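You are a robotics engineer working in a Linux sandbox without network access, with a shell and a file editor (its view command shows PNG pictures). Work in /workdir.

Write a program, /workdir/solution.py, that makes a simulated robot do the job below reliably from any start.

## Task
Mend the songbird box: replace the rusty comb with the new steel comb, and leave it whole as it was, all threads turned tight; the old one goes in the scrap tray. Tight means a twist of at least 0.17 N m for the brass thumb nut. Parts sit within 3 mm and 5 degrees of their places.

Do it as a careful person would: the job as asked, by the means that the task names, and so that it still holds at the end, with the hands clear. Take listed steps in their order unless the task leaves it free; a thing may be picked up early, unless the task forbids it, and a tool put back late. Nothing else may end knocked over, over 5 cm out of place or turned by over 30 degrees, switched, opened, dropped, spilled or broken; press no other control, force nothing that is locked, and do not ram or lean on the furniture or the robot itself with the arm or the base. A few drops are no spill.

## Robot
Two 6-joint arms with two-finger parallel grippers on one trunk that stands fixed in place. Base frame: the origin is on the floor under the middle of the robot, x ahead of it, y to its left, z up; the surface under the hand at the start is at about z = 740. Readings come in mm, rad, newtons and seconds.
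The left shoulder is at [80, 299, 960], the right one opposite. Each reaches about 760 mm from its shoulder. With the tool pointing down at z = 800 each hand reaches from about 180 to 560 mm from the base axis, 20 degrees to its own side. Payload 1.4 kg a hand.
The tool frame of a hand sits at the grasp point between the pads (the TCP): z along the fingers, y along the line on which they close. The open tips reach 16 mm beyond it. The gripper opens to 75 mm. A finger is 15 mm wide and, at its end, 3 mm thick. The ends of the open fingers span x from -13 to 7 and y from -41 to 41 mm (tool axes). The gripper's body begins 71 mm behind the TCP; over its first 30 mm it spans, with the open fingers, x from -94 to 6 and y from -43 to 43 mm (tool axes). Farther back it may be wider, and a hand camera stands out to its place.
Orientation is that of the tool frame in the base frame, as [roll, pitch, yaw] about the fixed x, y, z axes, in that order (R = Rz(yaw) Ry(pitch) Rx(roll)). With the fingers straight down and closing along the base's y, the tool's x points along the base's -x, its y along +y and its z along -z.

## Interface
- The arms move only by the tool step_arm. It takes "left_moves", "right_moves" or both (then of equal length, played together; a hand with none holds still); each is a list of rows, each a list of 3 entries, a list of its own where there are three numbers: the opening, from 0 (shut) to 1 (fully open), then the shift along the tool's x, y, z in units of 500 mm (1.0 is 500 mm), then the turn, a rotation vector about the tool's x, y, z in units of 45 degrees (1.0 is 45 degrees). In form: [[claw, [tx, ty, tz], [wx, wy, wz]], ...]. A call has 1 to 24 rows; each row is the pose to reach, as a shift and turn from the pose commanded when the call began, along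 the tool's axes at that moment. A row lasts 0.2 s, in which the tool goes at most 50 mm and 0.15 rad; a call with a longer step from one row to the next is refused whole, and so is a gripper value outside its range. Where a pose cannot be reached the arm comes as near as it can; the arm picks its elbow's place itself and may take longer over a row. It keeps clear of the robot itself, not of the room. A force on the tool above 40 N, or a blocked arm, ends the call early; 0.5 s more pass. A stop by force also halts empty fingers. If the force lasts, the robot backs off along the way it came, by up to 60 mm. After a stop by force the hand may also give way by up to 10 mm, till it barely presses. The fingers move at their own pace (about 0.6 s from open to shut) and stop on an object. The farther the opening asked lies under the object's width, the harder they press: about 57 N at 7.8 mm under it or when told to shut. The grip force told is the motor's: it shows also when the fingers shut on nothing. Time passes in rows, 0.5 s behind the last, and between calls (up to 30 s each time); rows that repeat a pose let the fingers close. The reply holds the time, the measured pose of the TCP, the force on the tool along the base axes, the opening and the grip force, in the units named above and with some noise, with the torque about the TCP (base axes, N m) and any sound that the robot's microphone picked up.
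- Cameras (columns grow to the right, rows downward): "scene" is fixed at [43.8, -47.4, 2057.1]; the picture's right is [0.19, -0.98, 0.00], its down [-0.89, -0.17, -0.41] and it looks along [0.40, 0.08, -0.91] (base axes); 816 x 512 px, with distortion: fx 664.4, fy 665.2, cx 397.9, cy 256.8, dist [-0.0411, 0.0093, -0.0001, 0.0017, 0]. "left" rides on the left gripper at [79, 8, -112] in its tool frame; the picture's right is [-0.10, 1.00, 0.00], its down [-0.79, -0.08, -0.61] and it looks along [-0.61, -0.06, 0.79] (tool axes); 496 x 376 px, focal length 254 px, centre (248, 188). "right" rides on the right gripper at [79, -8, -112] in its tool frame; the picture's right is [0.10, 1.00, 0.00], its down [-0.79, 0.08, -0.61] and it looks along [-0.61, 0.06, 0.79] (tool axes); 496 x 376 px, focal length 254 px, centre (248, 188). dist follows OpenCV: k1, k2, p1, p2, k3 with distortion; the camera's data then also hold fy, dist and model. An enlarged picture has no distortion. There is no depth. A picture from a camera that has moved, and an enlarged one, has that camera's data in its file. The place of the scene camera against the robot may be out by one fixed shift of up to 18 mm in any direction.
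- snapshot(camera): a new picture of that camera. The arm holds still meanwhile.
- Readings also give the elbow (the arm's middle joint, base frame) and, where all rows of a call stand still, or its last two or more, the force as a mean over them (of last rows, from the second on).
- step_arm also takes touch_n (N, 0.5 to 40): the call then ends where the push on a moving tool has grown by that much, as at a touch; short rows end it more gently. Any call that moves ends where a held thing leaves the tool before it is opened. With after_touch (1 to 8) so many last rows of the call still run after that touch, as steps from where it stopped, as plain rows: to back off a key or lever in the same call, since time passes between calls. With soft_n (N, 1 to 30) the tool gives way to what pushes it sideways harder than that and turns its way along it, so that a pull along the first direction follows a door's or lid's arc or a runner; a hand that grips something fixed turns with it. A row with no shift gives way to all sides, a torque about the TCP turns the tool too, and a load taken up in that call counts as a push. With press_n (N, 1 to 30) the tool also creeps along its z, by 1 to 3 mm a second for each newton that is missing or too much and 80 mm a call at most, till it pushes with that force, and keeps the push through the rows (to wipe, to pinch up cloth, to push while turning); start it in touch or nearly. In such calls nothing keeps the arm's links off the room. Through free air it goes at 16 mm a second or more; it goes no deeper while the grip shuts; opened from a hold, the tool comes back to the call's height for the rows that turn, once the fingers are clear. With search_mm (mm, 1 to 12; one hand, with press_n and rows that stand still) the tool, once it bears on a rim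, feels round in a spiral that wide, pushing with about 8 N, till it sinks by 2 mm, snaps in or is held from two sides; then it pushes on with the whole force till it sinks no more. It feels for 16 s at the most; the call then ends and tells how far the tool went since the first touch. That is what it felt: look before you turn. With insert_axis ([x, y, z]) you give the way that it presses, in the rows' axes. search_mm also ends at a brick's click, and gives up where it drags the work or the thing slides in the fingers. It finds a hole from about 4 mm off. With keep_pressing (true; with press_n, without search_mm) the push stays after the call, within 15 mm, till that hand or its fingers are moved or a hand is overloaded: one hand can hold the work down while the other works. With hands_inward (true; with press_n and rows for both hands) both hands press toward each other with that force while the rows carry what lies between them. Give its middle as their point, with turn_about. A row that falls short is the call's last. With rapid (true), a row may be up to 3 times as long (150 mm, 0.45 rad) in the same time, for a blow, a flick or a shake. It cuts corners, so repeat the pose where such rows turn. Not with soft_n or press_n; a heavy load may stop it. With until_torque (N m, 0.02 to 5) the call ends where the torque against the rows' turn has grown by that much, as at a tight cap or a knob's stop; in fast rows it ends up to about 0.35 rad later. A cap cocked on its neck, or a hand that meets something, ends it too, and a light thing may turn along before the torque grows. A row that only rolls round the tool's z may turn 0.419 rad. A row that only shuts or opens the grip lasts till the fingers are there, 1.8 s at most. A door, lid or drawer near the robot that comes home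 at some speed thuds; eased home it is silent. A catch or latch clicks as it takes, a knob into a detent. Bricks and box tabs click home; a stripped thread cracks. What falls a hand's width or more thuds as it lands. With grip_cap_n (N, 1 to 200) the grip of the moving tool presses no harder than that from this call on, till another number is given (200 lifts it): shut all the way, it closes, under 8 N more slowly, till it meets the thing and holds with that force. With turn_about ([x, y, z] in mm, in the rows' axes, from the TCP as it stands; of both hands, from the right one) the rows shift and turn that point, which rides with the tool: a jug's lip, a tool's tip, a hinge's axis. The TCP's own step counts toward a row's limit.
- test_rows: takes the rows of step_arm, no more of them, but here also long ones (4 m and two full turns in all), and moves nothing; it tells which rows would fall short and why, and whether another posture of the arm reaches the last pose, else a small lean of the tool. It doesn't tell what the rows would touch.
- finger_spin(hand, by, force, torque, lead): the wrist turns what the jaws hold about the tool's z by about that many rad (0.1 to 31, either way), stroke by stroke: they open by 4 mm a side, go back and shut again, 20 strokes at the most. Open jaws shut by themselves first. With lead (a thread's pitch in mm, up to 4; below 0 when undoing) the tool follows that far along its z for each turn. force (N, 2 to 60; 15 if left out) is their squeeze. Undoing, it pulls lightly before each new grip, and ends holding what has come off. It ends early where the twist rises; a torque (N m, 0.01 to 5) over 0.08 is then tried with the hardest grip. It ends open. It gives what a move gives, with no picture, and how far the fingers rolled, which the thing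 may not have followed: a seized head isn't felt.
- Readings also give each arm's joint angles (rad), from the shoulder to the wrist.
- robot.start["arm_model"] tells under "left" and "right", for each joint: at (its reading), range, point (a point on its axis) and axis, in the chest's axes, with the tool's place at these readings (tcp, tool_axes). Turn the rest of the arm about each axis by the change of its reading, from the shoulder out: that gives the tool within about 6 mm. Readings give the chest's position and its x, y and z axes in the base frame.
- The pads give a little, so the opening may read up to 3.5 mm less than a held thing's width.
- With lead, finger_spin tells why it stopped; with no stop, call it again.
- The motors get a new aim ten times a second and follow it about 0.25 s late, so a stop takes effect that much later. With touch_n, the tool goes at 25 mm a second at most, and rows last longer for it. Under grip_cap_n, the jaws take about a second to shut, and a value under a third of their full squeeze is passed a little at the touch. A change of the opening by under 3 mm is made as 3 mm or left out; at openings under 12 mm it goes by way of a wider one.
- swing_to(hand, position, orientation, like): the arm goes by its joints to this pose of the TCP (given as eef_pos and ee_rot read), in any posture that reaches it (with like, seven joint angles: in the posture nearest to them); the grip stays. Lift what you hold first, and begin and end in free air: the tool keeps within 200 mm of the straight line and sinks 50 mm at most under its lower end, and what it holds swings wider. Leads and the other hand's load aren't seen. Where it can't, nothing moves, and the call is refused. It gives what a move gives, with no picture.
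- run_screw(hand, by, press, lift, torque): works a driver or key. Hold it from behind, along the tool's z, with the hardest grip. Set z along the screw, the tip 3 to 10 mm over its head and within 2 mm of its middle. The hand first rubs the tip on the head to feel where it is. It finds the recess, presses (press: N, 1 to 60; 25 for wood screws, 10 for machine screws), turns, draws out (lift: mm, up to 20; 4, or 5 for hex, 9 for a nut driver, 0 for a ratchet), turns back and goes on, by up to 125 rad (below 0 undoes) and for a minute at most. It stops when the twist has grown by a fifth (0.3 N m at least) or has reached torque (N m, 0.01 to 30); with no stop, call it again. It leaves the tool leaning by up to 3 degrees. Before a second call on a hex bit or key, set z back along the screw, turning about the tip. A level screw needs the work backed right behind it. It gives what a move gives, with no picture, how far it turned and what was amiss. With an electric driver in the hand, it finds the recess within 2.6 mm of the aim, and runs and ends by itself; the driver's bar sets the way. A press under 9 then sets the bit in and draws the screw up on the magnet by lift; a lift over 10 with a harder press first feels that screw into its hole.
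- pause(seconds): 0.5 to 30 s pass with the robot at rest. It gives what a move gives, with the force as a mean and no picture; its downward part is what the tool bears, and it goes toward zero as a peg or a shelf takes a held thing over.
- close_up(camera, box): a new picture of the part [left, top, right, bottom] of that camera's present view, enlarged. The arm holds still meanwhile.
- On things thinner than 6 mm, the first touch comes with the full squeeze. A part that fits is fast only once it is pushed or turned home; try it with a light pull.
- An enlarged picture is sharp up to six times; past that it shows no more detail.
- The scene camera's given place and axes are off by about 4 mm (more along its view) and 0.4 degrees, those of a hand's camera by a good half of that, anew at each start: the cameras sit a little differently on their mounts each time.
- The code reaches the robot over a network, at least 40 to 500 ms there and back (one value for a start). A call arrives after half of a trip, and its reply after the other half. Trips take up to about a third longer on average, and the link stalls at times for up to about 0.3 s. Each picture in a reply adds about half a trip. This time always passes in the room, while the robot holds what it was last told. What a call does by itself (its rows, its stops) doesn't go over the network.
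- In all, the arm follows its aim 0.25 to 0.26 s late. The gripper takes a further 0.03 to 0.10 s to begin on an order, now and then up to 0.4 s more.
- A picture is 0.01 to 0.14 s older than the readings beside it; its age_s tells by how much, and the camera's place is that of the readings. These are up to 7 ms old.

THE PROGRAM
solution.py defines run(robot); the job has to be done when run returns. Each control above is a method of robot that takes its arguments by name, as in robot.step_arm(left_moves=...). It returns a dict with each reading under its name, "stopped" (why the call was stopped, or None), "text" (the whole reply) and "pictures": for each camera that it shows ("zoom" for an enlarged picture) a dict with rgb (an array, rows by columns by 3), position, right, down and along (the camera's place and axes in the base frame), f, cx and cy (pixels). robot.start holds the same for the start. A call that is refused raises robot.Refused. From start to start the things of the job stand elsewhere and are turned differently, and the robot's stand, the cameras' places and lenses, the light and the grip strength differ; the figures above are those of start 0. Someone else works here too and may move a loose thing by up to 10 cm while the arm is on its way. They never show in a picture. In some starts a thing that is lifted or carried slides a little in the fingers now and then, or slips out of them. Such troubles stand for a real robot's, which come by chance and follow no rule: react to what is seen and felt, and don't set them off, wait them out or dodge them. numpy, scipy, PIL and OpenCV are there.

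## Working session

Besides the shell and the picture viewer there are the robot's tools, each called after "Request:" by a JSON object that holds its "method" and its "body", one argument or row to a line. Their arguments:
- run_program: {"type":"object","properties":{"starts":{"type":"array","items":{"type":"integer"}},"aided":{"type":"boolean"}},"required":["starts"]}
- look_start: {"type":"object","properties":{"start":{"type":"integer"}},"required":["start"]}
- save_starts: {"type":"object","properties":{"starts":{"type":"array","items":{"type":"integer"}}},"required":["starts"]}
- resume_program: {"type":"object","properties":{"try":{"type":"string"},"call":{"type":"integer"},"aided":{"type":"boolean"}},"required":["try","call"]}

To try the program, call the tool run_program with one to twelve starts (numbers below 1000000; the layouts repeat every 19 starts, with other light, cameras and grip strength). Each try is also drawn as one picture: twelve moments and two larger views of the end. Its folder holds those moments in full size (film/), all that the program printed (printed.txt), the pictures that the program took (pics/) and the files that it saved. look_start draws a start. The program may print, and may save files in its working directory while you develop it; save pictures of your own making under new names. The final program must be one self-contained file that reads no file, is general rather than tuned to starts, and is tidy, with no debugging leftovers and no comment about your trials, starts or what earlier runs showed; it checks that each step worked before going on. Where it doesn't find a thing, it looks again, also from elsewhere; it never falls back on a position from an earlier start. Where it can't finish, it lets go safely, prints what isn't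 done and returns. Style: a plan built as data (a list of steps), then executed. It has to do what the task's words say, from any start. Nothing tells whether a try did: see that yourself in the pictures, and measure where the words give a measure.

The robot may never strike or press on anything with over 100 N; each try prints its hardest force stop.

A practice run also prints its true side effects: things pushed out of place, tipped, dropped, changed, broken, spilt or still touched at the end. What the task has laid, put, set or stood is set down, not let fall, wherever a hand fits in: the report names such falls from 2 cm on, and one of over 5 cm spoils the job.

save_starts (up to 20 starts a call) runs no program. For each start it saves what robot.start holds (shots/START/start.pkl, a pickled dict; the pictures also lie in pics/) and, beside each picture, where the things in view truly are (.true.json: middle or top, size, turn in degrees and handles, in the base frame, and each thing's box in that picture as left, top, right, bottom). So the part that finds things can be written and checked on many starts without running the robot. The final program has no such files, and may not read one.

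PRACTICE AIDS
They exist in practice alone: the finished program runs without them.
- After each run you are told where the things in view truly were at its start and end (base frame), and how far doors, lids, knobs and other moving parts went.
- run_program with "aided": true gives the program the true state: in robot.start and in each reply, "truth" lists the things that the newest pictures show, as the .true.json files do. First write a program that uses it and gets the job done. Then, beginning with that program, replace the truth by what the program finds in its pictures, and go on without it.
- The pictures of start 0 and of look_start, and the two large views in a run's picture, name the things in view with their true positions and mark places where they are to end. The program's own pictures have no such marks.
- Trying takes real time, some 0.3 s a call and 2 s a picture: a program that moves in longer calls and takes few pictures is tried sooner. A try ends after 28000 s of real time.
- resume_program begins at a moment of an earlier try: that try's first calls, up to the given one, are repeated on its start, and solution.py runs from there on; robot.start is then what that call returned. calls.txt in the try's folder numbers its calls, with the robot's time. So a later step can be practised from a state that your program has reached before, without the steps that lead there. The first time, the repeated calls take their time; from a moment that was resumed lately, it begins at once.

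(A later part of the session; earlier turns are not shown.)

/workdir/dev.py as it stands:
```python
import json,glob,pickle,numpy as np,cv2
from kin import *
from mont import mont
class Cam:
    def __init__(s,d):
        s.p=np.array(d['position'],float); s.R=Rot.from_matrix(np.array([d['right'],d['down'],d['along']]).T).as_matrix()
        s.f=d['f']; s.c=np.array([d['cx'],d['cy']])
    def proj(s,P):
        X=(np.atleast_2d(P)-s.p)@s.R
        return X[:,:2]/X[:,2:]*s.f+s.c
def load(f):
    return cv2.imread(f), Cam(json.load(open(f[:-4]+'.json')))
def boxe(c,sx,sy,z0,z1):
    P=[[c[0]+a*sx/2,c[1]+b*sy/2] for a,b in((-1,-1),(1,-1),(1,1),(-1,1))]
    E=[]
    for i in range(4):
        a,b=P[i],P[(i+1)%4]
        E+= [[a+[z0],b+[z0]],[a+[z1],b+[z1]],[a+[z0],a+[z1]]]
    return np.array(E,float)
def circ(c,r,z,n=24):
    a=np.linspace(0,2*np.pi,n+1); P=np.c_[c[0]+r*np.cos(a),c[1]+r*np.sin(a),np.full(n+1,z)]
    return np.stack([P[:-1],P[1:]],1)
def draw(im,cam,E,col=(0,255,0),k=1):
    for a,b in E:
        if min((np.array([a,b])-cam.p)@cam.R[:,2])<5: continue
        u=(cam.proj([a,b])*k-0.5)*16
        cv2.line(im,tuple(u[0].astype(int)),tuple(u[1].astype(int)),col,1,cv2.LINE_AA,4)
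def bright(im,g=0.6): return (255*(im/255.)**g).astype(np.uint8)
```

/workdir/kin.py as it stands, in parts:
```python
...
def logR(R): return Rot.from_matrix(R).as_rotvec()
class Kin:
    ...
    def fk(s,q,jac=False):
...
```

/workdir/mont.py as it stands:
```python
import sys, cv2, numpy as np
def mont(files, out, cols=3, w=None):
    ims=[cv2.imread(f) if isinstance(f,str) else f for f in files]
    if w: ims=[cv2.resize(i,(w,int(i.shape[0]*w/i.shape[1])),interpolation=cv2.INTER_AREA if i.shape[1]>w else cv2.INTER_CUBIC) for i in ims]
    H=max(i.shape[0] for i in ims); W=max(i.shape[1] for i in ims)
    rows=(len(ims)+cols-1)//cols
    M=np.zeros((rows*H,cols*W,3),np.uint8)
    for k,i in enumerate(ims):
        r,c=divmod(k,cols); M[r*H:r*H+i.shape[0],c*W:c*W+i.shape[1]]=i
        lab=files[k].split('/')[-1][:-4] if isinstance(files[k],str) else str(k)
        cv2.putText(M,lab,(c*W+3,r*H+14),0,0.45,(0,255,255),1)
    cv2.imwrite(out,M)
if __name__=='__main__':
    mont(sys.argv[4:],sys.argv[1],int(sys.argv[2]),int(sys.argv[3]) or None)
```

```bash
cd /workdir; python3 - <<'EOF'
from dev import *
from scipy.optimize import least_squares
L=pickle.load(open('runs/005_start0/log.pkl','rb'))
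S=[]
for l in L:
    if l[0]=='go': last=l[2]
    if l[0] in('snap','zoom'): S.append((l[2],last))
print(S[0][0].keys())
r,g=S[0]; c=Cam(r['pics']['left']); R=Rot.from_euler('xyz',g['left_ee_rot']).as_matrix()
p=R.T@(c.p-g['left_eef_pos']); Rc=R.T@c.R
print(p,Rc)
for r,g in S[:30:4]:
    c=Cam(list(r['pics'].values())[0]); R=Rot.from_euler('xyz',g['left_ee_rot']).as_matrix()
    print(np.round(R.T@(c.p-g['left_eef_pos']),2), np.round(np.degrees(logR(R.T@c.R@Rc.T)),2))
Z=lambda u,v:((u-248)/715.1,(v-192.2)/715.1)
F=lambda u,v:((u/2-248)/253.8,(v/2-188)/253.8)
obs={'A':[(-1,75.1,Z(68,113)),(1,75.1,Z(444,80)),(-1,22.9,Z(195,101)),(1,22.9,Z(313,91))],
'B':[(-1,75.1,Z(81,157)),(1,75.1,Z(440,124))],
'C':[(-1,75.1,F(247,562)),(-1,22.9,F(400,555))],
'D':[(-1,22.9,Z(141,188)),(1,22.9,Z(367,168)),(-1,0,Z(217,180)),(1,0,Z(291,175))],
'E':[(-1,75.1,F(157,528)),(1,75.1,F(890,508)),(-1,22.9,F(294,522)),(1,22.9,F(708,497))],
'F':[(-1,75.1,F(134,570)),(-1,22.9,F(283,562))],
'G':[(-1,75.1,F(374,560)),(1,75.1,F(666,548))],
'H':[(1,75.1,F(518,565)),(1,22.9,F(1347-992,574))],
}
for k,o in obs.items():
    def res(x):
        out=[]
        for s,w,uv in o:
            X=(np.array([x[0],s*(w/2+x[1]),x[2]])-p)@Rc
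            out+=list((X[:2]/X[2]-uv)*254)
        if k in 'BG': out.append(x[1])
        return out
    s=least_squares(res,[0,0,0]); print(k,np.round(s.x,1),np.round(s.fun,1))
EOF
```

```text
dict_keys(['stopped', 'text', 'taken', 'truth', 'pics'])
[  79.52836578    8.47763736 -110.80843245] [[-0.0966145  -0.78769042 -0.60844839]
 [ 0.99532099 -0.07727494 -0.05800608]
 [-0.00132698 -0.61120568  0.79147069]]
[  79.53    8.48 -110.81] [0. 0. 0.]
[  79.39    8.67 -111.  ] [ 0.03 -0.03 -0.01]
[  79.32    8.45 -110.95] [ 0.   -0.05  0.06]
[  79.71    8.73 -110.94] [ 0.05 -0.02  0.03]
[  79.98    8.08 -111.19] [ 0.05  0.   -0.02]
[  79.71    8.68 -110.79] [ 0.01 -0.02  0.01]
[  79.26    8.5  -110.47] [0.02 0.   0.  ]
[  79.77    8.28 -110.59] [ 0.05 -0.05  0.07]
A [-0.5  3.1 28. ] [-1.2 -0.2 -5.4  0.5 -5.7  0.6 -1.2  0.2]
B [-9.   2.5 22.9] [-3.  -0.4 -4.2  1.   2.5]
C [  6.9   3.  -62.4] [ 0.   0.5 -0.  -0.5]
D [-6.7  9.6  6. ] [ 1.2 -0.6 -5.8  0.8 -6.1  0.7  1.1 -0.1]
E [  3.6  27.9 -53.3] [ -5.9   4.4 -13.4  -7.7  -7.4   3.3   1.2   2.5]
F [  6.9  22.8 -62.6] [ 0.   0.2 -0.  -0.1]
G [-47.3   3.2 -28.6] [-3.4  1.5 -5.  -0.8  3.2]
H [  7.4 -32.5 -65.9] [-0. -0.  0.  0.]
```

```bash
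cd /workdir
mkdir -p src; cat > src/a_geom.py <<'EOF'
import cv2
import numpy as np
from scipy.optimize import least_squares
from scipy.spatial import ConvexHull
from scipy.spatial.transform import Rotation

DEG = np.pi / 180


# ---------------------------------------------------------------- poses

def rot(vector):
    return Rotation.from_rotvec(vector).as_matrix()


def rotvec(matrix):
    return Rotation.from_matrix(matrix[:3, :3]).as_rotvec()


def pose(position=(0, 0, 0), axes=None):
    T = np.eye(4)
    T[:3, 3] = position
    if axes is not None:
        T[:3, :3] = axes
    return T


def inv(T):
    return pose(-T[:3, :3].T @ T[:3, 3], T[:3, :3].T)


def apply(T, points):
    return np.asarray(points, float) @ T[:3, :3].T + T[:3, 3]


def nudge(x):
    """The pose for a shift x[:3] and a rotation vector x[3:]."""
    return pose(x[:3], rot(x[3:]))


def as_nudge(T):
    return np.r_[T[:3, 3], rotvec(T)]


def level(x, y, z, yaw=0.0):
    return pose((x, y, z), rot([0, 0, yaw * DEG]))


def heading(T):
    return np.arctan2(T[1, 0] - T[0, 1], T[0, 0] + T[1, 1]) / DEG


def lean(T):
    return np.arccos(np.clip(T[2, 2], -1, 1)) / DEG


def wrap(degrees, period=360.0):
    return (degrees + period / 2) % period - period / 2


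def raised(T, height):
    return pose((0, 0, height)) @ T


def tool(position=(0, 0, 0), yaw=0.0, pitch=0.0):
    """A hand that faces along yaw, its fingers swung forward from straight down by pitch."""
    return pose(position, rot([0, 0, yaw * DEG]) @ rot([0, -pitch * DEG, 0]) @ np.diag([-1.0, 1, -1]))


def unit(v):
    return v / np.linalg.norm(v, axis=-1, keepdims=True)


def spread(shift, turn):
    """Covariance of a pose from its errors in mm and degrees, one number or one per axis each."""
    return np.diag(np.r_[np.broadcast_to(shift, 3), np.broadcast_to(turn, 3) * DEG] ** 2 + 1e-12)


def adjoint(T):
    """Carries a small nudge from the frame T into the frame that T is given in."""
    A = np.zeros((6, 6))
    A[:3, :3] = A[3:, 3:] = T[:3, :3]
    A[:3, 3:] = np.cross(T[:3, 3], T[:3, :3].T).T
    return A


EOF
cat > src/b_vis.py <<'EOF'
# ---------------------------------------------------------------- shapes

def line(a, b, step):
    a, b = np.asarray(a, float), np.asarray(b, float)
    n = max(2, int(np.linalg.norm(b - a) / step))
    share = (np.arange(n)[:, None] + 0.5) / n
    return a + share * (b - a), np.tile(unit(b - a), (n, 1))


class Solid:
    """A convex body. It hides what lies behind it and shows no edges."""

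    def __init__(self, corners):
        self.corners = np.asarray(corners, float)
        self.planes = np.unique(np.round(ConvexHull(self.corners).equations, 6), axis=0)

    def edges(self, eye, step):
        return []

    def hides(self, eye, points):
        start = self.planes[:, :3] @ eye + self.planes[:, 3] + 0.12
        slope = (points - eye) @ self.planes[:, :3].T
        with np.errstate(divide="ignore", invalid="ignore"):
            t = -start / slope
        enter = np.where(slope < 0, t, 0).max(axis=1)
        leave = np.where(slope >= 0, t, 1).min(axis=1)
        return enter < np.minimum(leave, 1)


class Block(Solid):
    """A cuboid from the corner low to the corner high; with rounded edges only its outline shows."""

    def __init__(self, low, high, rounding=0.0):
        self.low, self.high = np.array(low, float) + rounding, np.array(high, float) - rounding
        self.rounding = rounding
        corners = [[(self.low, self.high)[(k >> i) & 1][i] for i in range(3)] for k in range(8)]
        if rounding:
            ways = unit(np.array([w for w in np.ndindex(3, 3, 3) if w != (1, 1, 1)]) - 1.0)
            corners = [c + rounding * w for c in np.array(corners) for w in ways]
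        super().__init__(corners)

    def edges(self, eye, step):
        found, ends = [], (self.low, self.high)
        for i, j, k in ((0, 1, 2), (1, 2, 0), (2, 0, 1)):
            for u, v in np.ndindex(2, 2):
                a = np.zeros(3)
                a[i], a[j], a[k] = self.low[i], ends[u][j], ends[v][k]
                b = a.copy()
                b[i] = self.high[i]
                facing = [(eye[m] - a[m]) * (2 * s - 1) > self.rounding for m, s in ((j, u), (k, v))]
                if not any(facing) or (self.rounding and all(facing)):
                    continue
                out = unit(np.cross(b - a, eye - a))
                out *= self.rounding * np.sign(out[j] * (2 * u - 1) + out[k] * (2 * v - 1))
                found.append(line(a + out, b + out, step))
        return found


class Circle:
    """A level circular edge, such as the rim of a hole."""

    def __init__(self, x, y, z, radius):
        self.centre, self.radius = np.array([x, y, z], float), radius
        self.corners = self.edges(None, radius / 2)[0][0]

    def edges(self, eye, step):
        a = np.linspace(0, 2 * np.pi, max(12, int(2 * np.pi * self.radius / step)), endpoint=False)
        out = np.c_[np.cos(a), np.sin(a), 0 * a]
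        return [(self.centre + self.radius * out, np.cross([0, 0, 1], out))]

    def hides(self, eye, points):
        return np.zeros(len(points), bool)


class Drum(Solid):
    """An upright cylinder; rims tells which of its foot and top show as edges."""

    def __init__(self, x, y, foot, top, radius, rims=(True, True), sides=True):
        self.rims = [Circle(x, y, z, radius) for z in (foot, top)]
        self.shown, self.sides, self.radius = rims, sides, radius
        super().__init__(np.vstack([rim.edges(None, radius / 5)[0][0] for rim in self.rims]))

    def edges(self, eye, step):
        found = [rim.edges(eye, step)[0] for rim, shown in zip(self.rims, self.shown) if shown]
        away = (eye - self.rims[0].centre)[:2]
        distance = np.linalg.norm(away)
        if self.sides and distance > 1.5 * self.radius:
            for sign in (-1, 1):
                a = np.arctan2(away[1], away[0]) + sign * np.arccos(self.radius / distance)
                out = self.radius * np.array([np.cos(a), np.sin(a), 0])
                found.append(line(self.rims[0].centre + out, self.rims[1].centre + out, step))
        return found


class Lines:
    """Straight edges given by their ends."""

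    def __init__(self, *ends):
        self.ends = np.array(ends, float)
        self.corners = self.ends.reshape(-1, 3)

    def edges(self, eye, step):
        return [line(a, b, step) for a, b in self.ends]

    def hides(self, eye, points):
        return np.zeros(len(points), bool)


# ---------------------------------------------------------------- pictures

class View:
    """One picture; mount is the camera's pose in the frame that things are located in."""

    def __init__(self, picture, mount, blockers=()):
        self.rgb, self.mount = picture["rgb"], mount
        self.f, self.centre = float(picture["f"]), np.array([picture["cx"], picture["cy"]]) - 0.5
        self.size = np.array(self.rgb.shape[1::-1])
        self.tone = np.log(cv2.GaussianBlur(self.rgb.astype(np.float32), (0, 0), 0.7) + 12)
        self.free = np.ones(self.rgb.shape[:2], np.uint8)
        for corners in blockers:
            cv2.fillConvexPoly(self.free, cv2.convexHull(np.int32(self.pixels(corners))), 0)
        self.free = cv2.erode(self.free, np.ones((7, 7), np.uint8), borderValue=0)
        self.cache = {}

    def pixels(self, points):
        local = apply(inv(self.mount), points)
        return local[..., :2] / np.maximum(local[..., 2:], 1) * self.f + self.centre

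    def rays(self, pixels):
        pixels = np.asarray(pixels, float)
        local = np.concatenate([(pixels - self.centre) / self.f, np.ones(pixels.shape[:-1] + (1,))], -1)
        return local @ self.mount[:3, :3].T

    def on_plane(self, pixels, frame):
        """Where the pixels meet the xy plane of frame, in that frame."""
        eye = apply(inv(frame), self.mount[:3, 3])
        rays = self.rays(pixels) @ frame[:3, :3]
        return eye - rays * eye[2] / np.minimum(rays[..., 2:], -1e-3)

    @staticmethod
    def read(image, pixels):
        flat = np.float32(pixels).reshape(-1, pixels.shape[-2], 2)
        out = cv2.remap(image, flat, None, cv2.INTER_LINEAR, borderMode=cv2.BORDER_CONSTANT)
        return out.reshape(pixels.shape[:-1] + image.shape[2:])

    def shows(self, pixels):
        return self.read(self.free * np.float32(1), pixels) > 0.99

    def flow(self, blur):
        """Edge direction as a doubled angle, of length 1 at a clear edge and near 0 in clutter."""
        if 0 not in self.cache:
            gx, gy = (cv2.Sobel(self.tone, cv2.CV_32F, i, 1 - i) / 8 for i in (1, 0))
            xx, yy, xy = (cv2.GaussianBlur((a * b).sum(2), (0, 0), 0.8) for a, b in ((gx, gx), (gy, gy), (gx, gy)))
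            self.grain = np.sqrt(np.percentile((xx + yy)[self.free > 0], 35)) if self.free.any() else 1.0
            scale = self.free / (xx + yy + (2.5 * self.grain) ** 2 + 1e-4)
            self.cache[0] = np.float32(np.dstack([(xx - yy) * scale, 2 * xy * scale]))
        if blur not in self.cache:
            self.cache[blur] = cv2.GaussianBlur(self.cache[0], (0, 0), blur) * np.float32(max(1, blur / 1.6))
        return self.cache[blur]


class Marks:
    """Points on the edges of a shape that a view would show, were the shape at T."""

    def __init__(self, view, shape, T, others, gap):
        self.view = view
        eye = apply(inv(T), view.mount[:3, 3])
        middle = np.vstack([part.corners for part in shape]).mean(axis=0)
        step = gap * np.linalg.norm(eye - middle) / view.f
        edges = [edge for part in shape for edge in part.edges(eye, step)]
        points, along = (np.vstack([edge[i] for edge in edges]) for i in (0, 1))
        edge_of = np.concatenate([np.full(len(edge[0]), i) for i, edge in enumerate(edges)])
        keep = np.ones(len(points), bool)
        for other, place in [(shape, T), *others]:
            to_other = inv(place) @ T
            for part in other:
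                keep &= ~part.hides(apply(to_other, eye), apply(to_other, points))
        pixels = view.pixels(apply(T, points))
        way = view.pixels(apply(T, points + 0.1 * step * along)) - pixels
        keep &= view.shows(pixels) & (np.linalg.norm(way, axis=1) > 0.02 * gap)
        self.points, self.edge_of, self.way = points[keep], edge_of[keep], unit(way[keep])
        self.normal = self.way[:, ::-1] * [-1, 1]

    def support(self, T, nudges, blur):
        """For each nudge of T, how well edges in the picture run under the points (a sum)."""
        if not len(self.points):
            return np.zeros(len(nudges))
        local = inv(self.view.mount) @ T
        axes = np.float32(local[:3, :3] @ rot(nudges[:, 3:]))
        moved = np.float32(self.points) @ axes.transpose(0, 2, 1) + np.float32(apply(local, nudges[:, :3]))[:, None]
        pixels = moved[..., :2] / np.maximum(moved[..., 2:], 1) * self.view.f + self.view.centre
        nx, ny = self.normal.T
        doubled = np.float32(np.c_[nx * nx - ny * ny, 2 * nx * ny])
        return self.view.read(self.view.flow(blur), pixels).reshape(len(nudges), -1) @ doubled.ravel()

    def measure(self, T, reach):
        """The way to the nearest clear edge across each point, its weight, and its slope by a nudge of T."""
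        view = self.view
        view.flow(0)
        pixels = view.pixels(apply(T, self.points))
        across = np.arange(-reach - 2, reach + 2.01, 0.5)
        grid = pixels[:, None] + across[:, None] * self.normal[:, None]
        profile = sum(view.read(view.tone, grid + k * self.way[:, None]) for k in (-1.5, 0, 1.5)) / 3
        free = view.shows(grid)
        slope = (profile[:, 2:] - profile[:, :-2]) * (free[:, 2:] & free[:, :-2])[..., None]
        joined = (self.edge_of[1:] == self.edge_of[:-1]) & ((self.way[1:] * self.way[:-1]).sum(1) > 0.98)
        pooled, count = slope.copy(), np.ones(len(slope))
        for here, there in ((slice(1, None), slice(None, -1)), (slice(None, -1), slice(1, None))):
            pooled[here] += slope[there] * joined[:, None, None]
            count[here] += joined
        strength = np.linalg.norm(pooled, axis=2) / count[:, None]
        before, here, after = strength[:, :-2], strength[:, 1:-1], strength[:, 2:]
        clear = here ** 2 / (here ** 2 + (1.5 * view.grain) ** 2 + 4e-5)
        merit = ((here > before) & (here >= after)) * clear * here ** 0.3 * np.exp(-(across[2:-2] / reach) ** 2)
        at = np.arange(len(merit)), merit.argmax(axis=1)
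        bend = np.minimum(before[at] - 2 * here[at] + after[at], -1e-9)
        offset = across[2:-2][at[1]] + np.clip(0.25 * (before[at] - after[at]) / bend, -0.5, 0.5)
        weight = clear[at] ** 2 * (merit[at] > 0)
        rates = [((view.pixels(apply(T @ nudge(1e-4 * e), self.points)) - pixels) * self.normal).sum(1) * 1e4
                 for e in np.eye(6)]
        return offset, weight, np.array(rates).T


class Fit:
    """A shape laid onto the edges in some views, from the guess T with covariance cov (in the shape's axes)."""

    def __init__(self, views, shape, T, cov, others=(), search=True):
        self.views, self.shape, self.others = views, shape, others
        self.guess, self.prior = T, np.linalg.inv(cov)
        self.T, self.cov, self.score, self.share, self.count = T, cov, 0.0, 0.0, 0
        starts = self.search(cov) if search else [T]
        results = [result for result in map(self.refine, starts) if result]
        if results:
            self.score, self.share, self.count, self.T, self.cov = max(results, key=lambda result: result[0])

    def marks(self, T, gap):
        found = [Marks(view, self.shape, T, self.others, gap) for view in self.views]
        return [marks for marks in found if len(marks.points) > 2]

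    def search(self, cov):
        """A few distinct poses with good support, by sampling round the guess ever more finely."""
        marks = self.marks(self.guess, 5)
        if not marks:
            return []
        rates = np.vstack([m.measure(self.guess, 1)[2] for m in marks])
        metric = rates.T @ rates / len(rates)
        blur = float(np.clip(np.sqrt(np.trace(metric @ cov)) / 3, 1, 8))
        random = np.random.default_rng(0)
        pool = np.vstack([np.zeros(6), random.normal(size=(2500, 6)) @ np.linalg.cholesky(cov).T * 1.2])
        for last in (False, False, False, False, True):
            value = sum(m.support(self.guess, pool, round(blur, 1)) for m in marks)
            value -= 0.002 * len(rates) * np.einsum("ni,ij,nj->n", pool, self.prior, pool)
            if last:
                break
            step = np.linalg.cholesky(np.linalg.inv(2 * self.prior + metric / (0.6 * blur) ** 2))
            best = self.distinct(pool, value, metric, 0.7 * blur, 24)
            pool = np.vstack([best, np.repeat(best, 50, axis=0) + random.normal(size=(50 * len(best), 6)) @ step.T])
            blur = max(1.0, blur * 0.62)
        return [self.guess @ nudge(x) for x in self.distinct(pool, value, metric, 2.0, 3)]

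    @staticmethod
    def distinct(pool, value, metric, apart, count):
        pool, chosen = pool[np.argsort(-value)[:600]], []
        while len(pool) and len(chosen) < count:
            chosen.append(pool[0])
            pool = pool[np.einsum("ni,ij,nj->n", pool - pool[0], metric, pool - pool[0]) > apart ** 2]
        return np.array(chosen)

    def refine(self, T):
        for reach in (4, 3, 2, 2):
            marks = self.marks(T, 3)
            if not marks:
                return None
            offset, weight, rates = (np.concatenate(x) for x in zip(*(m.measure(T, reach) for m in marks)))
            away, x = as_nudge(inv(self.guess) @ T), np.zeros(6)
            for _ in range(6):
                miss = offset - rates @ x
                w = 0.3 * weight / (1 + (miss / (0.35 * reach)) ** 2) ** 2
                info = rates.T @ (rates * w[:, None]) + self.prior
                x = np.linalg.solve(info, rates.T @ (w * offset) - self.prior @ away)
            T = T @ nudge(x)
        hits = (weight * np.exp(-(miss / 0.8) ** 2)).sum()
        away = as_nudge(inv(self.guess) @ T)
        return hits - 0.25 * len(miss) - 0.5 * away @ self.prior @ away, hits / len(miss), len(miss), T, np.linalg.inv(info)


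EOF
cat > dv.py <<'EOF'
"dev helpers on top of src/"
import glob,pickle,json,time
for _f in sorted(glob.glob('/workdir/src/[a-y]_*.py')): exec(compile(open(_f).read(),_f,'exec'))
from mont import mont
np.set_printoptions(precision=2,suppress=True,linewidth=170)
def bright(im,g=0.55): return (255*(im/255.)**g).astype(np.uint8)
def campose(p): return pose(p['position'],Rotation.from_matrix(np.array([p['right'],p['down'],p['along']]).T).as_matrix())
def readpose(r,side='left'): return pose(r[side+'_eef_pos'],Rotation.from_euler('xyz',r[side+'_ee_rot']).as_matrix())
def overlay(view,items,k=2,others=(),im=None,gap=3):
    if im is None:
        im=bright(view.rgb[:,:,::-1]); im=np.where(view.free[...,None]>0,im,im*0.7+[40,0,0]).astype(np.uint8)
        im=cv2.resize(im,None,fx=k,fy=k,interpolation=cv2.INTER_CUBIC)
    cols=[(0,255,0),(0,0,255),(255,255,0),(255,0,255),(0,255,255),(255,128,0)]
    for i,(shape,T) in enumerate(items):
        m=Marks(view,shape,T,list(others),gap)
        for u in view.pixels(apply(T,m.points)):
            u=np.round((u+0.5)*k-0.5).astype(int)
            if 0<=u[1]<im.shape[0] and 0<=u[0]<im.shape[1]: im[u[1],u[0]]=cols[i%6]
            if k>1: cv2.circle(im,tuple(u),1,cols[i%6],-1) if k>2 else None
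    return im
def shots(run):
    L=pickle.load(open(f'/workdir/runs/{run}/log.pkl','rb')); S=[]
    for l in L:
        if 'left_eef_pos' in l[2]: last=l[2]
        if l[0] in('snap','zoom'): S.append((list(l[2]['pics'].values())[0],last,l))
    return L[0][2],S
def fingers(w):
    out=[]
    for s in(-1,1):
        P=np.array([[7,0,16],[7,2,16],[-9,0,16],[7,4,-5],[-25,0,-5],[-50,0,-35],[-94,0,-66],[7,0,-66],[7,25,-66],[7,24,-55],[-94,25,-66]],float)
        P[:,1]=s*(P[:,1]+w/2); out.append(P)
    out.append(np.array([[8,w/2-34,-64],[8,w/2+27,-64],[8,w/2+27,-85],[8,w/2-34,-85],[-30,w/2-34,-64],[-30,w/2+27,-64]],float))
    out.append(np.array([[8,-46,-72],[8,46,-72],[8,46,-120],[8,-46,-120]],float))
    return out
EOF
python3 - <<'EOF'
from dv import *
st,S=shots('005_start0')
BOX=[Block((-64,-93,0),(64,93,26),4),Block((-53,-82,26),(53,82,94)),Drum(0,0,94,97,42,sides=False),Drum(0,0,176,190,8,rims=(False,True))]
DOME=[Solid(Drum(0,0,94,170,38).corners)]
B=level(530,190,740)
ims=[]
for i in (8,10,11,14,16,24):
    p,r,_=S[i]; H=readpose(r); M=inv(H)@campose(p)
    v=View(p,M,fingers(r['left_gripper_width']))
    T=inv(H)@B; A=adjoint(inv(T)@pose((0,0,-100))); cov=A@spread(5,(2,2,4))@A.T
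    t=time.time(); F=Fit([v],BOX,T,cov)
    print(i,round(time.time()-t,2),round(F.share,2),F.count,as_nudge(inv(H)@B@inv(F.T))/[1,1,1,DEG,DEG,DEG],np.sqrt(np.diag(F.cov))/[1,1,1,DEG,DEG,DEG])
    ims.append(overlay(v,[(BOX,F.T)],k=2)[:560,150:850])
mont(ims,'v/a.png',3)
EOF
```

```text
8 0.1 0.73 336 [-1.67 -3.24 -1.95  0.62 -1.34 -6.54] [0.45 0.49 0.67 0.37 0.29 0.29]
10 0.1 0.7 395 [-2.7  -3.61 -3.79  0.53 -1.4  -6.79] [0.44 0.36 0.37 0.28 0.28 0.32]
11 0.08 0.72 353 [-4.87 -2.99 -5.26  0.64 -1.01 -6.9 ] [0.66 0.41 0.4  0.27 0.31 0.43]
14 0.09 0.72 381 [-1.53 -4.47 -2.11 -0.07 -1.15 -6.29] [0.38 0.36 0.6  0.29 0.25 0.22]
16 0.09 0.68 417 [-1.49 -3.83 -2.1  -0.59 -0.28 -6.15] [0.34 0.37 0.79 0.23 0.27 0.17]
24 0.1 0.78 380 [-3.32 -4.31 -2.28  1.04 -0.67 -6.59] [0.37 0.33 0.57 0.26 0.23 0.21]
```

View /workdir/v/a.png

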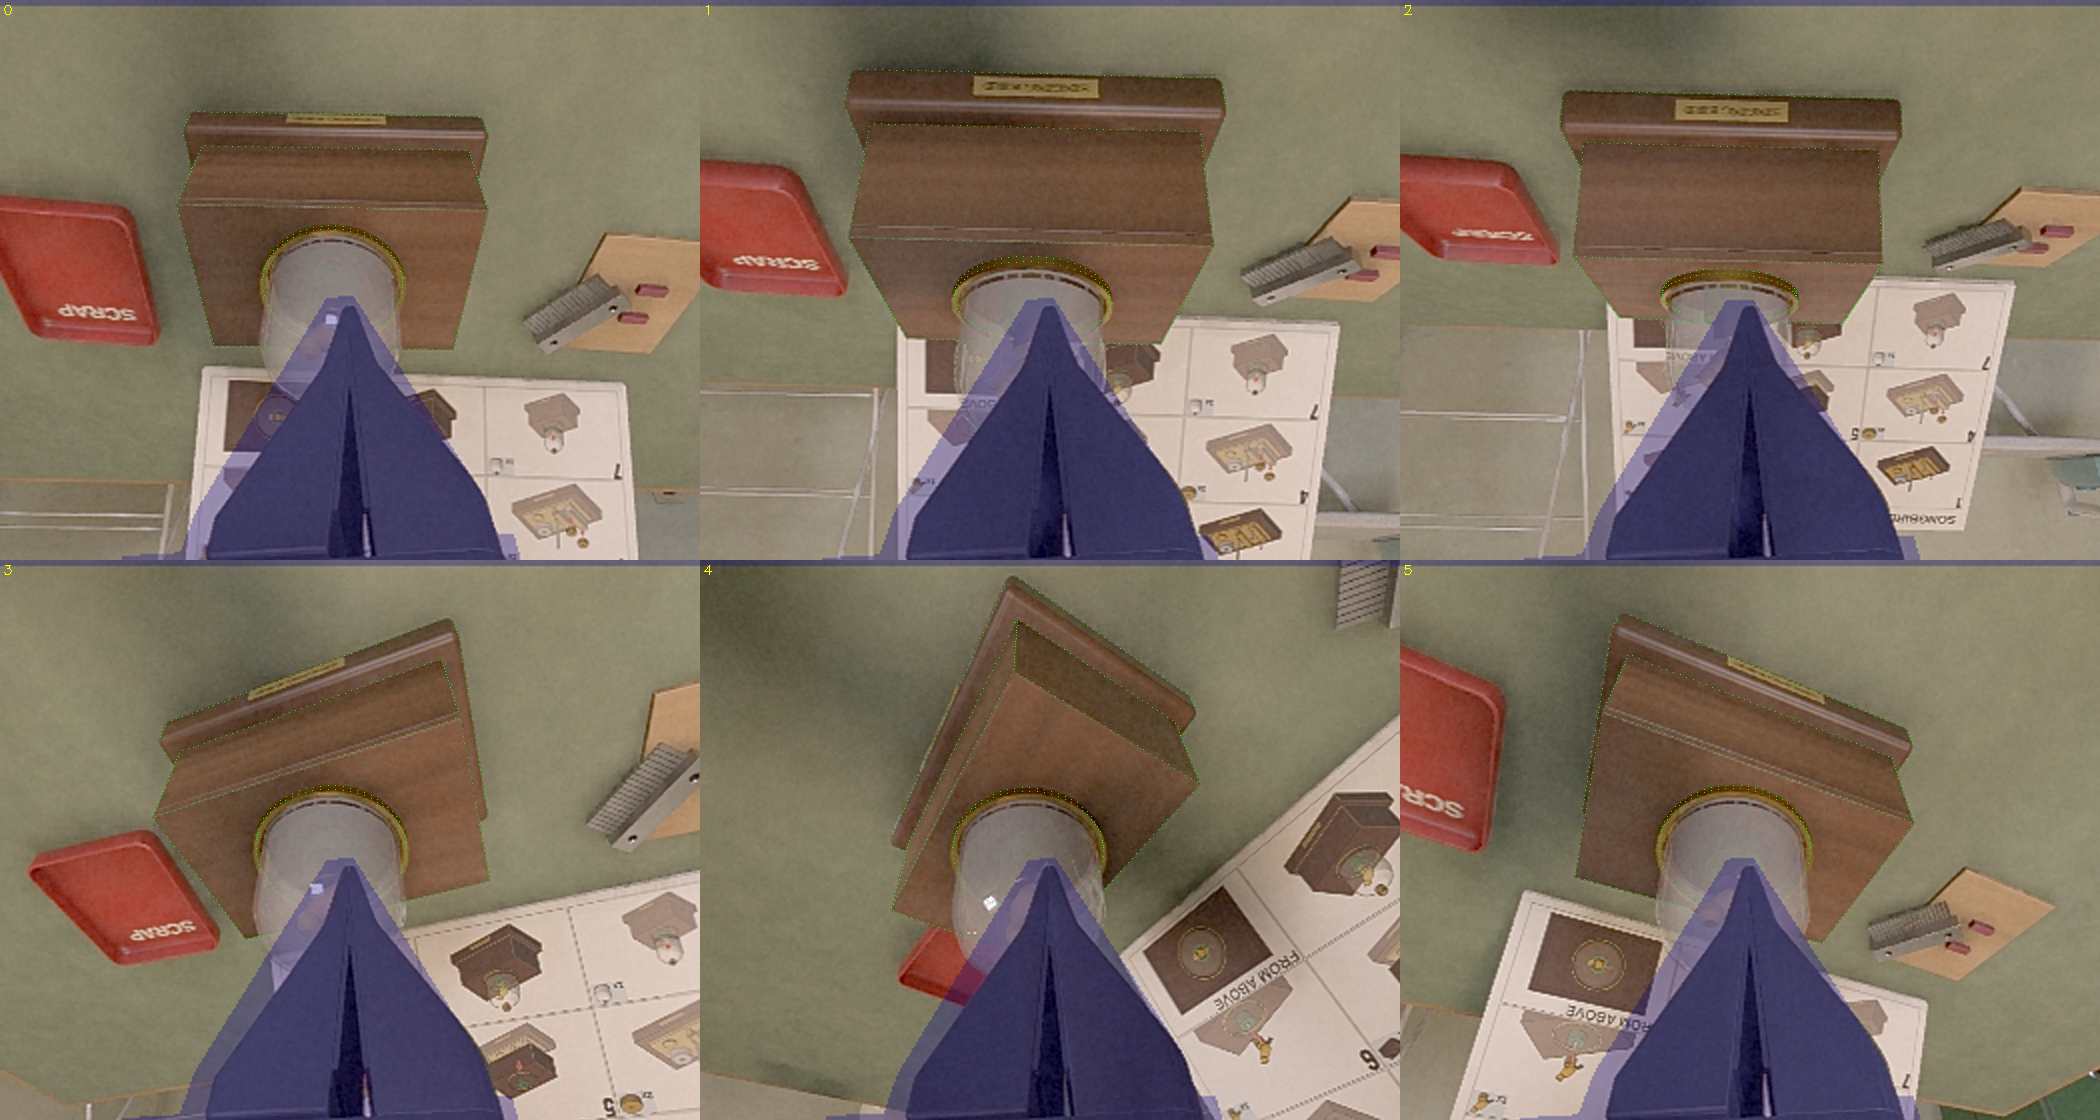

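```bash
cd /workdir; cat > fing.py <<'EOF'
from dv import *
st,S=shots('005_start0')
M=inv(readpose(S[0][1]))@campose(S[0][0]); p=M[:3,3]; Rc=M[:3,:3]
Z=lambda u,v:((u+.5-248)/715.1,(v+.5-192.2)/715.1)
F=lambda u,v:((u/2-248)/253.8,(v/2-188)/253.8)
obs={'A':[(-1,75.1,Z(68,113)),(1,75.1,Z(444,80)),(-1,22.9,Z(195,101)),(1,22.9,Z(313,91))],
'B':[(-1,75.1,Z(81,157)),(1,75.1,Z(440,124))],
'C':[(-1,75.1,F(247,562)),(-1,22.9,F(400,555))],
'D':[(-1,22.9,Z(141,188)),(1,22.9,Z(367,168)),(-1,0,Z(217,180)),(1,0,Z(291,175))],
'E':[(-1,75.1,F(157,528)),(-1,22.9,F(294,522))],
'F':[(-1,75.1,F(134,570)),(-1,22.9,F(283,562))],
'G':[(-1,75.1,F(374,560)),(1,75.1,F(666,548))],
'H':[(1,75.1,F(518,565)),(1,22.9,F(1347-992,574))],
}
def res(X):
    out=[]
    for i,(k,o) in enumerate(obs.items()):
        x=X[1+3*i:4+3*i]
        for s,w,uv in o:
            Y=(np.array([x[0],s*(w/2+x[1]),x[2]])-p-[0,X[0],0])@Rc
            out+=list((Y[:2]/Y[2]-uv)*254)
        if k in 'BG': out.append(x[1])
    return out
s=least_squares(res,np.zeros(1+3*len(obs))); print(s.x[0],dict(zip(obs,np.round(s.x[1:].reshape(-1,3),1).tolist())),np.abs(s.fun).max())
EOF
python3 fing.py
cat > cal1.py <<'EOF'
from dv import *
from kin import Kin
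BOX=[Block((-64,-93,0),(64,93,26),4),Block((-53,-82,26),(53,82,94)),Drum(0,0,94,97,42,sides=False),Drum(0,0,176,190,8,rims=(False,True))]
out={}
for run in ('005_start0','005_start1','005_start4','005_start9'):
    st,S=shots(run); K=Kin(st['arm_model']['left'])
    b=[x for x in st['truth'] if x['name']=='songbird box'][0]['centre']; B=level(b[0],b[1],740)
    rows=[]
    for p,r,_ in S[8:]:
        H=readpose(r); M=inv(H)@campose(p)
        v=View(p,M,fingers(r['left_gripper_width']))
        T=inv(H)@B; A=adjoint(inv(T)@pose((0,0,-100))); cov=A@spread(5,(2,2,4))@A.T
        F=Fit([v],BOX,T,cov)
        q=np.array(r['left_joint angles'])[[0,1,3,4,5,6]]
        rows.append((q,H,F.T,F.cov,F.share))
        if run[-1] in '04': print(run[-1],q,round(F.share,2),as_nudge(inv(H)@B@inv(F.T))/[1,1,1,DEG,DEG,DEG])
    out[run]=(st['arm_model']['left'],B,rows)
pickle.dump(out,open('cal1.pkl','wb'))
EOF
python3 cal1.py
```

```text
-2.98752972901433 {'A': [7.2, 0.4, 14.3], 'B': [-2.6, -0.1, 13.1], 'C': [6.9, 6.0, -62.4], 'D': [14.1, 5.9, -22.3], 'E': [5.9, 27.2, -53.6], 'F': [6.9, 25.8, -62.6], 'G': [-36.1, -0.1, -35.8], 'H': [7.4, -35.5, -65.9]} 1.169033842096681
0 [0.25 0.46 1.24 1.28 1.61 0.24] 0.73 [-1.67 -3.24 -1.95  0.62 -1.34 -6.54]
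0 [0.27 0.3  1.67 0.84 1.66 0.26] 0.73 [-3.52 -2.92 -3.26  0.5  -0.93 -6.8 ]
0 [0.31 0.1  2.02 0.52 1.72 0.27] 0.7 [-2.7  -3.61 -3.79  0.53 -1.4  -6.79]
0 [ 0.4  -0.2   2.4   0.29  1.82  0.32] 0.72 [-4.87 -2.99 -5.26  0.64 -1.01 -6.9 ]
0 [0.27 0.29 1.68 0.83 1.67 0.26] 0.72 [-2.64 -4.46 -3.49  0.61 -1.14 -6.51]
0 [0.25 0.45 1.25 1.27 1.62 0.25] 0.73 [-2.19 -3.99 -2.29  0.63 -1.13 -6.42]
0 [ 0.18  0.52  1.22  1.24  1.54 -0.16] 0.72 [-1.53 -4.47 -2.11 -0.07 -1.15 -6.29]
0 [ 0.13  0.58  1.11  1.3   1.48 -0.56] 0.63 [-1.29 -5.   -2.12 -0.73 -0.87 -6.28]
0 [ 0.1   0.7   0.92  1.42  1.43 -0.94] 0.68 [-1.49 -3.83 -2.1  -0.59 -0.28 -6.15]
0 [ 0.1   0.7   0.92  1.42  1.43 -0.94] 0.7 [-1.32 -3.99 -2.25 -0.63 -0.31 -6.18]
0 [ 0.13  0.58  1.12  1.29  1.47 -0.56] 0.62 [-0.41 -3.76 -2.37 -0.78 -0.9  -6.53]
0 [ 0.18  0.52  1.22  1.23  1.53 -0.17] 0.71 [-1.74 -3.09 -2.3  -0.09 -1.05 -6.64]
0 [0.24 0.5  1.25 1.22 1.61 0.24] 0.73 [-1.12 -2.94 -1.77  0.55 -1.5  -6.65]
0 [0.3  0.54 1.18 1.28 1.68 0.64] 0.76 [-4.21 -3.57 -2.31  0.96 -0.72 -6.83]
0 [0.34 0.64 1.02 1.39 1.72 1.03] 0.64 [-2.7  -3.44 -1.49  1.48 -0.89 -6.94]
0 [0.34 0.64 1.02 1.39 1.72 1.03] 0.65 [-4.22 -4.59 -1.63  1.16 -0.51 -6.95]
0 [0.3  0.55 1.17 1.28 1.68 0.64] 0.78 [-3.32 -4.31 -2.28  1.04 -0.67 -6.59]
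0 [0.24 0.51 1.24 1.23 1.61 0.24] 0.73 [-1.7  -3.97 -1.85  0.57 -1.3  -6.42]
0 [ 0.4  -0.24  2.11  0.79  1.76  0.35] 0.76 [-3.81 -3.53 -5.18  0.91 -1.1  -6.72]
0 [-0.2  -0.01  1.89  0.91  1.17 -0.83] 0.74 [-1.2  -2.83 -5.63 -0.69 -0.77 -5.98]
0 [0.72 0.17 1.69 1.1  2.06 1.2 ] 0.77 [-3.24 -4.83 -4.34  1.15 -0.27 -7.15]
0 [0.24 0.45 1.25 1.26 1.62 0.24] 0.73 [-1.7  -3.61 -2.1   0.54 -1.34 -6.51]
4 [0.28 0.25 1.53 1.19 1.61 0.27] 0.68 [-3.64 -2.19 -2.94  0.9  -2.16 -0.03]
4 [0.31 0.13 1.88 0.81 1.67 0.3 ] 0.68 [-4.68 -2.22 -4.53  0.86 -2.01 -0.37]
4 [ 0.37 -0.07  2.19  0.53  1.75  0.33] 0.67 [-5.55 -2.58 -6.62  0.91 -2.11 -0.54]
4 [ 0.51 -0.4   2.53  0.37  1.88  0.4 ] 0.7 [-6.61 -3.9  -8.72  1.13 -1.96 -0.81]
4 [0.31 0.1  1.9  0.8  1.68 0.3 ] 0.7 [-4.47 -3.08 -5.11  0.92 -2.13 -0.24]
4 [0.28 0.25 1.53 1.19 1.62 0.28] 0.68 [-3.26 -2.7  -3.18  0.89 -2.19  0.02]
4 [ 0.21  0.3   1.52  1.14  1.55 -0.13] 0.67 [-4.48 -1.56 -2.59 -0.33 -2.35  0.2 ]
4 [ 0.15  0.35  1.45  1.18  1.49 -0.54] 0.56 [-5.63 -1.07 -2.35 -1.64 -1.71  0.52]
4 [ 0.11  0.45  1.31  1.27  1.44 -0.93] 0.72 [-4.9   0.38 -2.06 -2.2  -1.23  0.76]
4 [ 0.09  0.58  1.11  1.4   1.4  -1.3 ] 0.68 [-4.62  1.67 -1.76 -2.33 -0.18  0.86]
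4 [ 0.09  0.58  1.11  1.4   1.4  -1.3 ] 0.67 [-4.79  2.12 -1.53 -2.17 -0.14  0.86]
4 [ 0.11  0.47  1.3   1.27  1.43 -0.93] 0.7 [-3.85  1.27 -2.32 -2.22 -1.28  0.52]
4 [ 0.15  0.37  1.44  1.19  1.47 -0.55] 0.55 [-5.11  0.21 -2.17 -1.59 -1.68  0.43]
4 [ 0.2   0.31  1.51  1.15  1.54 -0.15] 0.66 [-4.26 -0.59 -2.31 -0.35 -2.35  0.09]
4 [0.27 0.31 1.52 1.15 1.61 0.27] 0.68 [-3.83 -1.56 -2.59  0.83 -2.17 -0.18]
4 [0.34 0.34 1.48 1.19 1.68 0.68] 0.69 [-2.79 -1.85 -2.7   1.9  -1.55 -0.31]
4 [0.38 0.42 1.36 1.28 1.72 1.08] 0.67 [-1.46 -1.73 -3.32  2.48 -0.5  -0.29]
4 [0.41 0.54 1.18 1.4  1.74 1.46] 0.71 [ 0.08 -2.11 -2.67  2.37  0.42 -0.27]
4 [0.39 0.43 1.35 1.28 1.73 1.09] 0.68 [-0.39 -2.31 -2.89  2.5  -0.57 -0.14]
4 [0.34 0.35 1.46 1.2  1.69 0.68] 0.7 [-2.18 -2.59 -2.79  1.91 -1.53 -0.11]
4 [0.28 0.3  1.53 1.14 1.62 0.27] 0.68 [-3.66 -2.39 -2.8   0.89 -2.17 -0.04]
4 [ 0.49 -0.41  2.22  0.85  1.8   0.43] 0.73 [-4.33 -4.2  -8.72  1.34 -2.17 -0.64]
4 [-0.25 -0.18  2.05  0.95  1.15 -0.88] 0.69 [-3.92  2.57 -8.01 -2.07 -1.18  1.43]
4 [0.83 0.05 1.83 1.14 2.08 1.31] 0.7 [ 1.15 -5.41 -7.74  2.14  0.03 -1.25]
4 [0.28 0.25 1.52 1.2  1.62 0.28] 0.69 [-3.6  -2.21 -2.93  0.81 -2.2  -0.12]
```

```bash
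cd /workdir; cat > cal2.py <<'EOF'
from dv import *
from kin import Kin
D=pickle.load(open('cal1.pkl','rb'))
def grav(K,q):
    "gravity torque proxies: load 1 at tool, per joint (m)"
    p,R,J=K.fk(q,True)
    c=p+R@[-40,0,-120]
    Jc=J[:3]+np.cross(J[3:].T,c-p).T
    return -Jc[2]/1000
for run,(model,B,rows) in D.items():
    K=Kin(model)
    for mode in ('off','off+flex','off+flex+gain'):
        def res(x,raw=False):
            out=[]
            for q,H,T,cov,sh in rows:
                dq=x[:6]*DEG
                if 'flex' in mode: dq=dq+x[12:18]*DEG*grav(K,q)
                if 'gain' in mode: dq=dq+x[18:24]*DEG*(q-[0.3,0.3,1.5,1.1,1.57,0])
                p0,R0=K.fk(q); p,R=K.fk(q+dq)
                Ht=pose(p,R)@inv(pose(p0,R0))@H@nudge(x[6:12]*[1,1,1,DEG,DEG,DEG])
                if raw: out.append(as_nudge(inv(Ht)@B@inv(T))/[1,1,1,DEG,DEG,DEG]); continue
                e=as_nudge(inv(T)@inv(Ht)@B)
                out+=list(np.linalg.cholesky(np.linalg.inv(cov+spread(0.2,0.05))).T@e)
            if raw: return np.array(out)
            return np.r_[out,x[:6]/5,x[6:9]/2.5,x[9:12]/0.3,x[12:18]/10,x[18:24]/3]
        s=least_squares(res,np.zeros(24))
        print(run[-1],mode,'chi',round(np.sqrt(np.mean(s.fun**2)),2),'rms',res(s.x,True).std(0),'\n    off',s.x[:6],'mount',s.x[6:12],'flex',s.x[12:18],'gain',s.x[18:])
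EOF
python3 cal2.py
```

```text
0 off chi 1.65 rms [0.96 1.36 1.55 0.4  0.26 0.21] 
    off [-0.19  0.04 -0.71  0.11  0.12  6.34] mount [ 0.79  0.09 -0.62  0.43 -0.44 -0.06] flex [0. 0. 0. 0. 0. 0.] gain [0. 0. 0. 0. 0. 0.]
0 off+flex chi 1.1 rms [0.71 0.78 0.67 0.19 0.22 0.15] 
    off [-0.27 -2.88  2.99 -1.34  0.04  6.25] mount [-1.37 -0.95 -0.17  0.23  0.02 -0.03] flex [ 0.    4.24 -6.33  7.85 12.9  -0.08] gain [0. 0. 0. 0. 0. 0.]
0 off+flex+gain chi 1.06 rms [0.77 0.76 0.64 0.19 0.23 0.12] 
    off [-0.25 -2.61  3.81 -1.73  0.02  6.21] mount [-1.91 -1.15 -1.03  0.19  0.05 -0.03] flex [-0.    3.2  -7.8   9.82  0.96 -0.05] gain [ 0.44  0.04 -0.08  0.12  0.01  0.22]
1 off chi 2.12 rms [1.5  1.77 1.6  0.56 0.44 0.27] 
    off [-0.56 -0.6   1.79  0.54 -0.06 -2.25] mount [-5.37 -2.02 -0.63 -0.59  0.63  0.08] flex [0. 0. 0. 0. 0. 0.] gain [0. 0. 0. 0. 0. 0.]
1 off+flex chi 1.33 rms [1.43 0.88 0.96 0.26 0.42 0.15] 
    off [-0.6   3.2  -2.03  1.98 -0.17 -2.22] mount [-2.53 -1.32 -2.58 -0.46  0.27  0.07] flex [ -0.    -5.35   5.49  -7.73 -44.38  -0.13] gain [0. 0. 0. 0. 0. 0.]
1 off+flex+gain chi 1.08 rms [1.34 0.81 0.65 0.22 0.39 0.12] 
    off [-0.46  0.06 -1.57  3.49 -0.   -2.11] mount [-1.66 -0.64  1.09 -0.26  0.3   0.04] flex [ -0.     3.89  -0.76 -18.28  -2.56  -0.24] gain [-0.14 -0.61  1.36  0.13  1.02 -0.14]
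4 off chi 2.61 rms [1.19 2.26 2.87 0.6  0.36 0.28] 
    off [ 0.36 -0.3  -1.04 -0.4  -0.    0.2 ] mount [ 2.25  1.28  1.35  0.13 -0.21 -0.09] flex [0. 0. 0. 0. 0. 0.] gain [0. 0. 0. 0. 0. 0.]
4 off+flex chi 1.25 rms [0.56 1.13 1.22 0.29 0.15 0.16] 
    off [ 0.28 -4.15  5.3  -2.61 -0.07  0.08] mount [-1.39  0.41 -0.48 -0.07  0.26 -0.02] flex [ -0.     6.8  -13.5   17.27  32.43  -0.03] gain [0. 0. 0. 0. 0. 0.]
4 off+flex+gain chi 1.03 rms [0.48 0.96 1.08 0.26 0.12 0.12] 
    off [ 0.29 -1.94  5.66 -3.55 -0.09  0.07] mount [-2.45  0.4  -2.89 -0.1   0.23 -0.02] flex [  0.     0.02 -11.72  28.31 -14.71   0.  ] gain [ 0.35  0.99 -0.55  0.35 -1.35  0.18]
9 off chi 2.49 rms [0.97 2.04 2.56 0.55 0.27 0.23] 
    off [ 0.51 -0.57 -0.55 -0.66  0.94  1.89] mount [ 1.58  1.49 -1.04  0.   -0.56  0.  ] flex [0. 0. 0. 0. 0. 0.] gain [0. 0. 0. 0. 0. 0.]
9 off+flex chi 1.24 rms [0.57 1.13 1.05 0.3  0.13 0.14] 
    off [ 0.38 -3.83  5.48 -2.61  0.81  1.7 ] mount [-1.59  0.78 -2.83 -0.18 -0.13 -0.  ] flex [  0.     5.93 -13.93  19.13  24.43  -0.07] gain [0. 0. 0. 0. 0. 0.]
9 off+flex+gain chi 1.11 rms [0.54 0.96 0.92 0.28 0.11 0.11] 
    off [ 0.39 -2.68  5.27 -3.51  0.8   1.71] mount [-2.25  0.9  -6.1  -0.19 -0.16 -0.  ] flex [  0.     2.59 -10.    22.85  -5.44  -0.07] gain [-0.01  0.02 -0.74  0.03 -0.87  0.13]
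```

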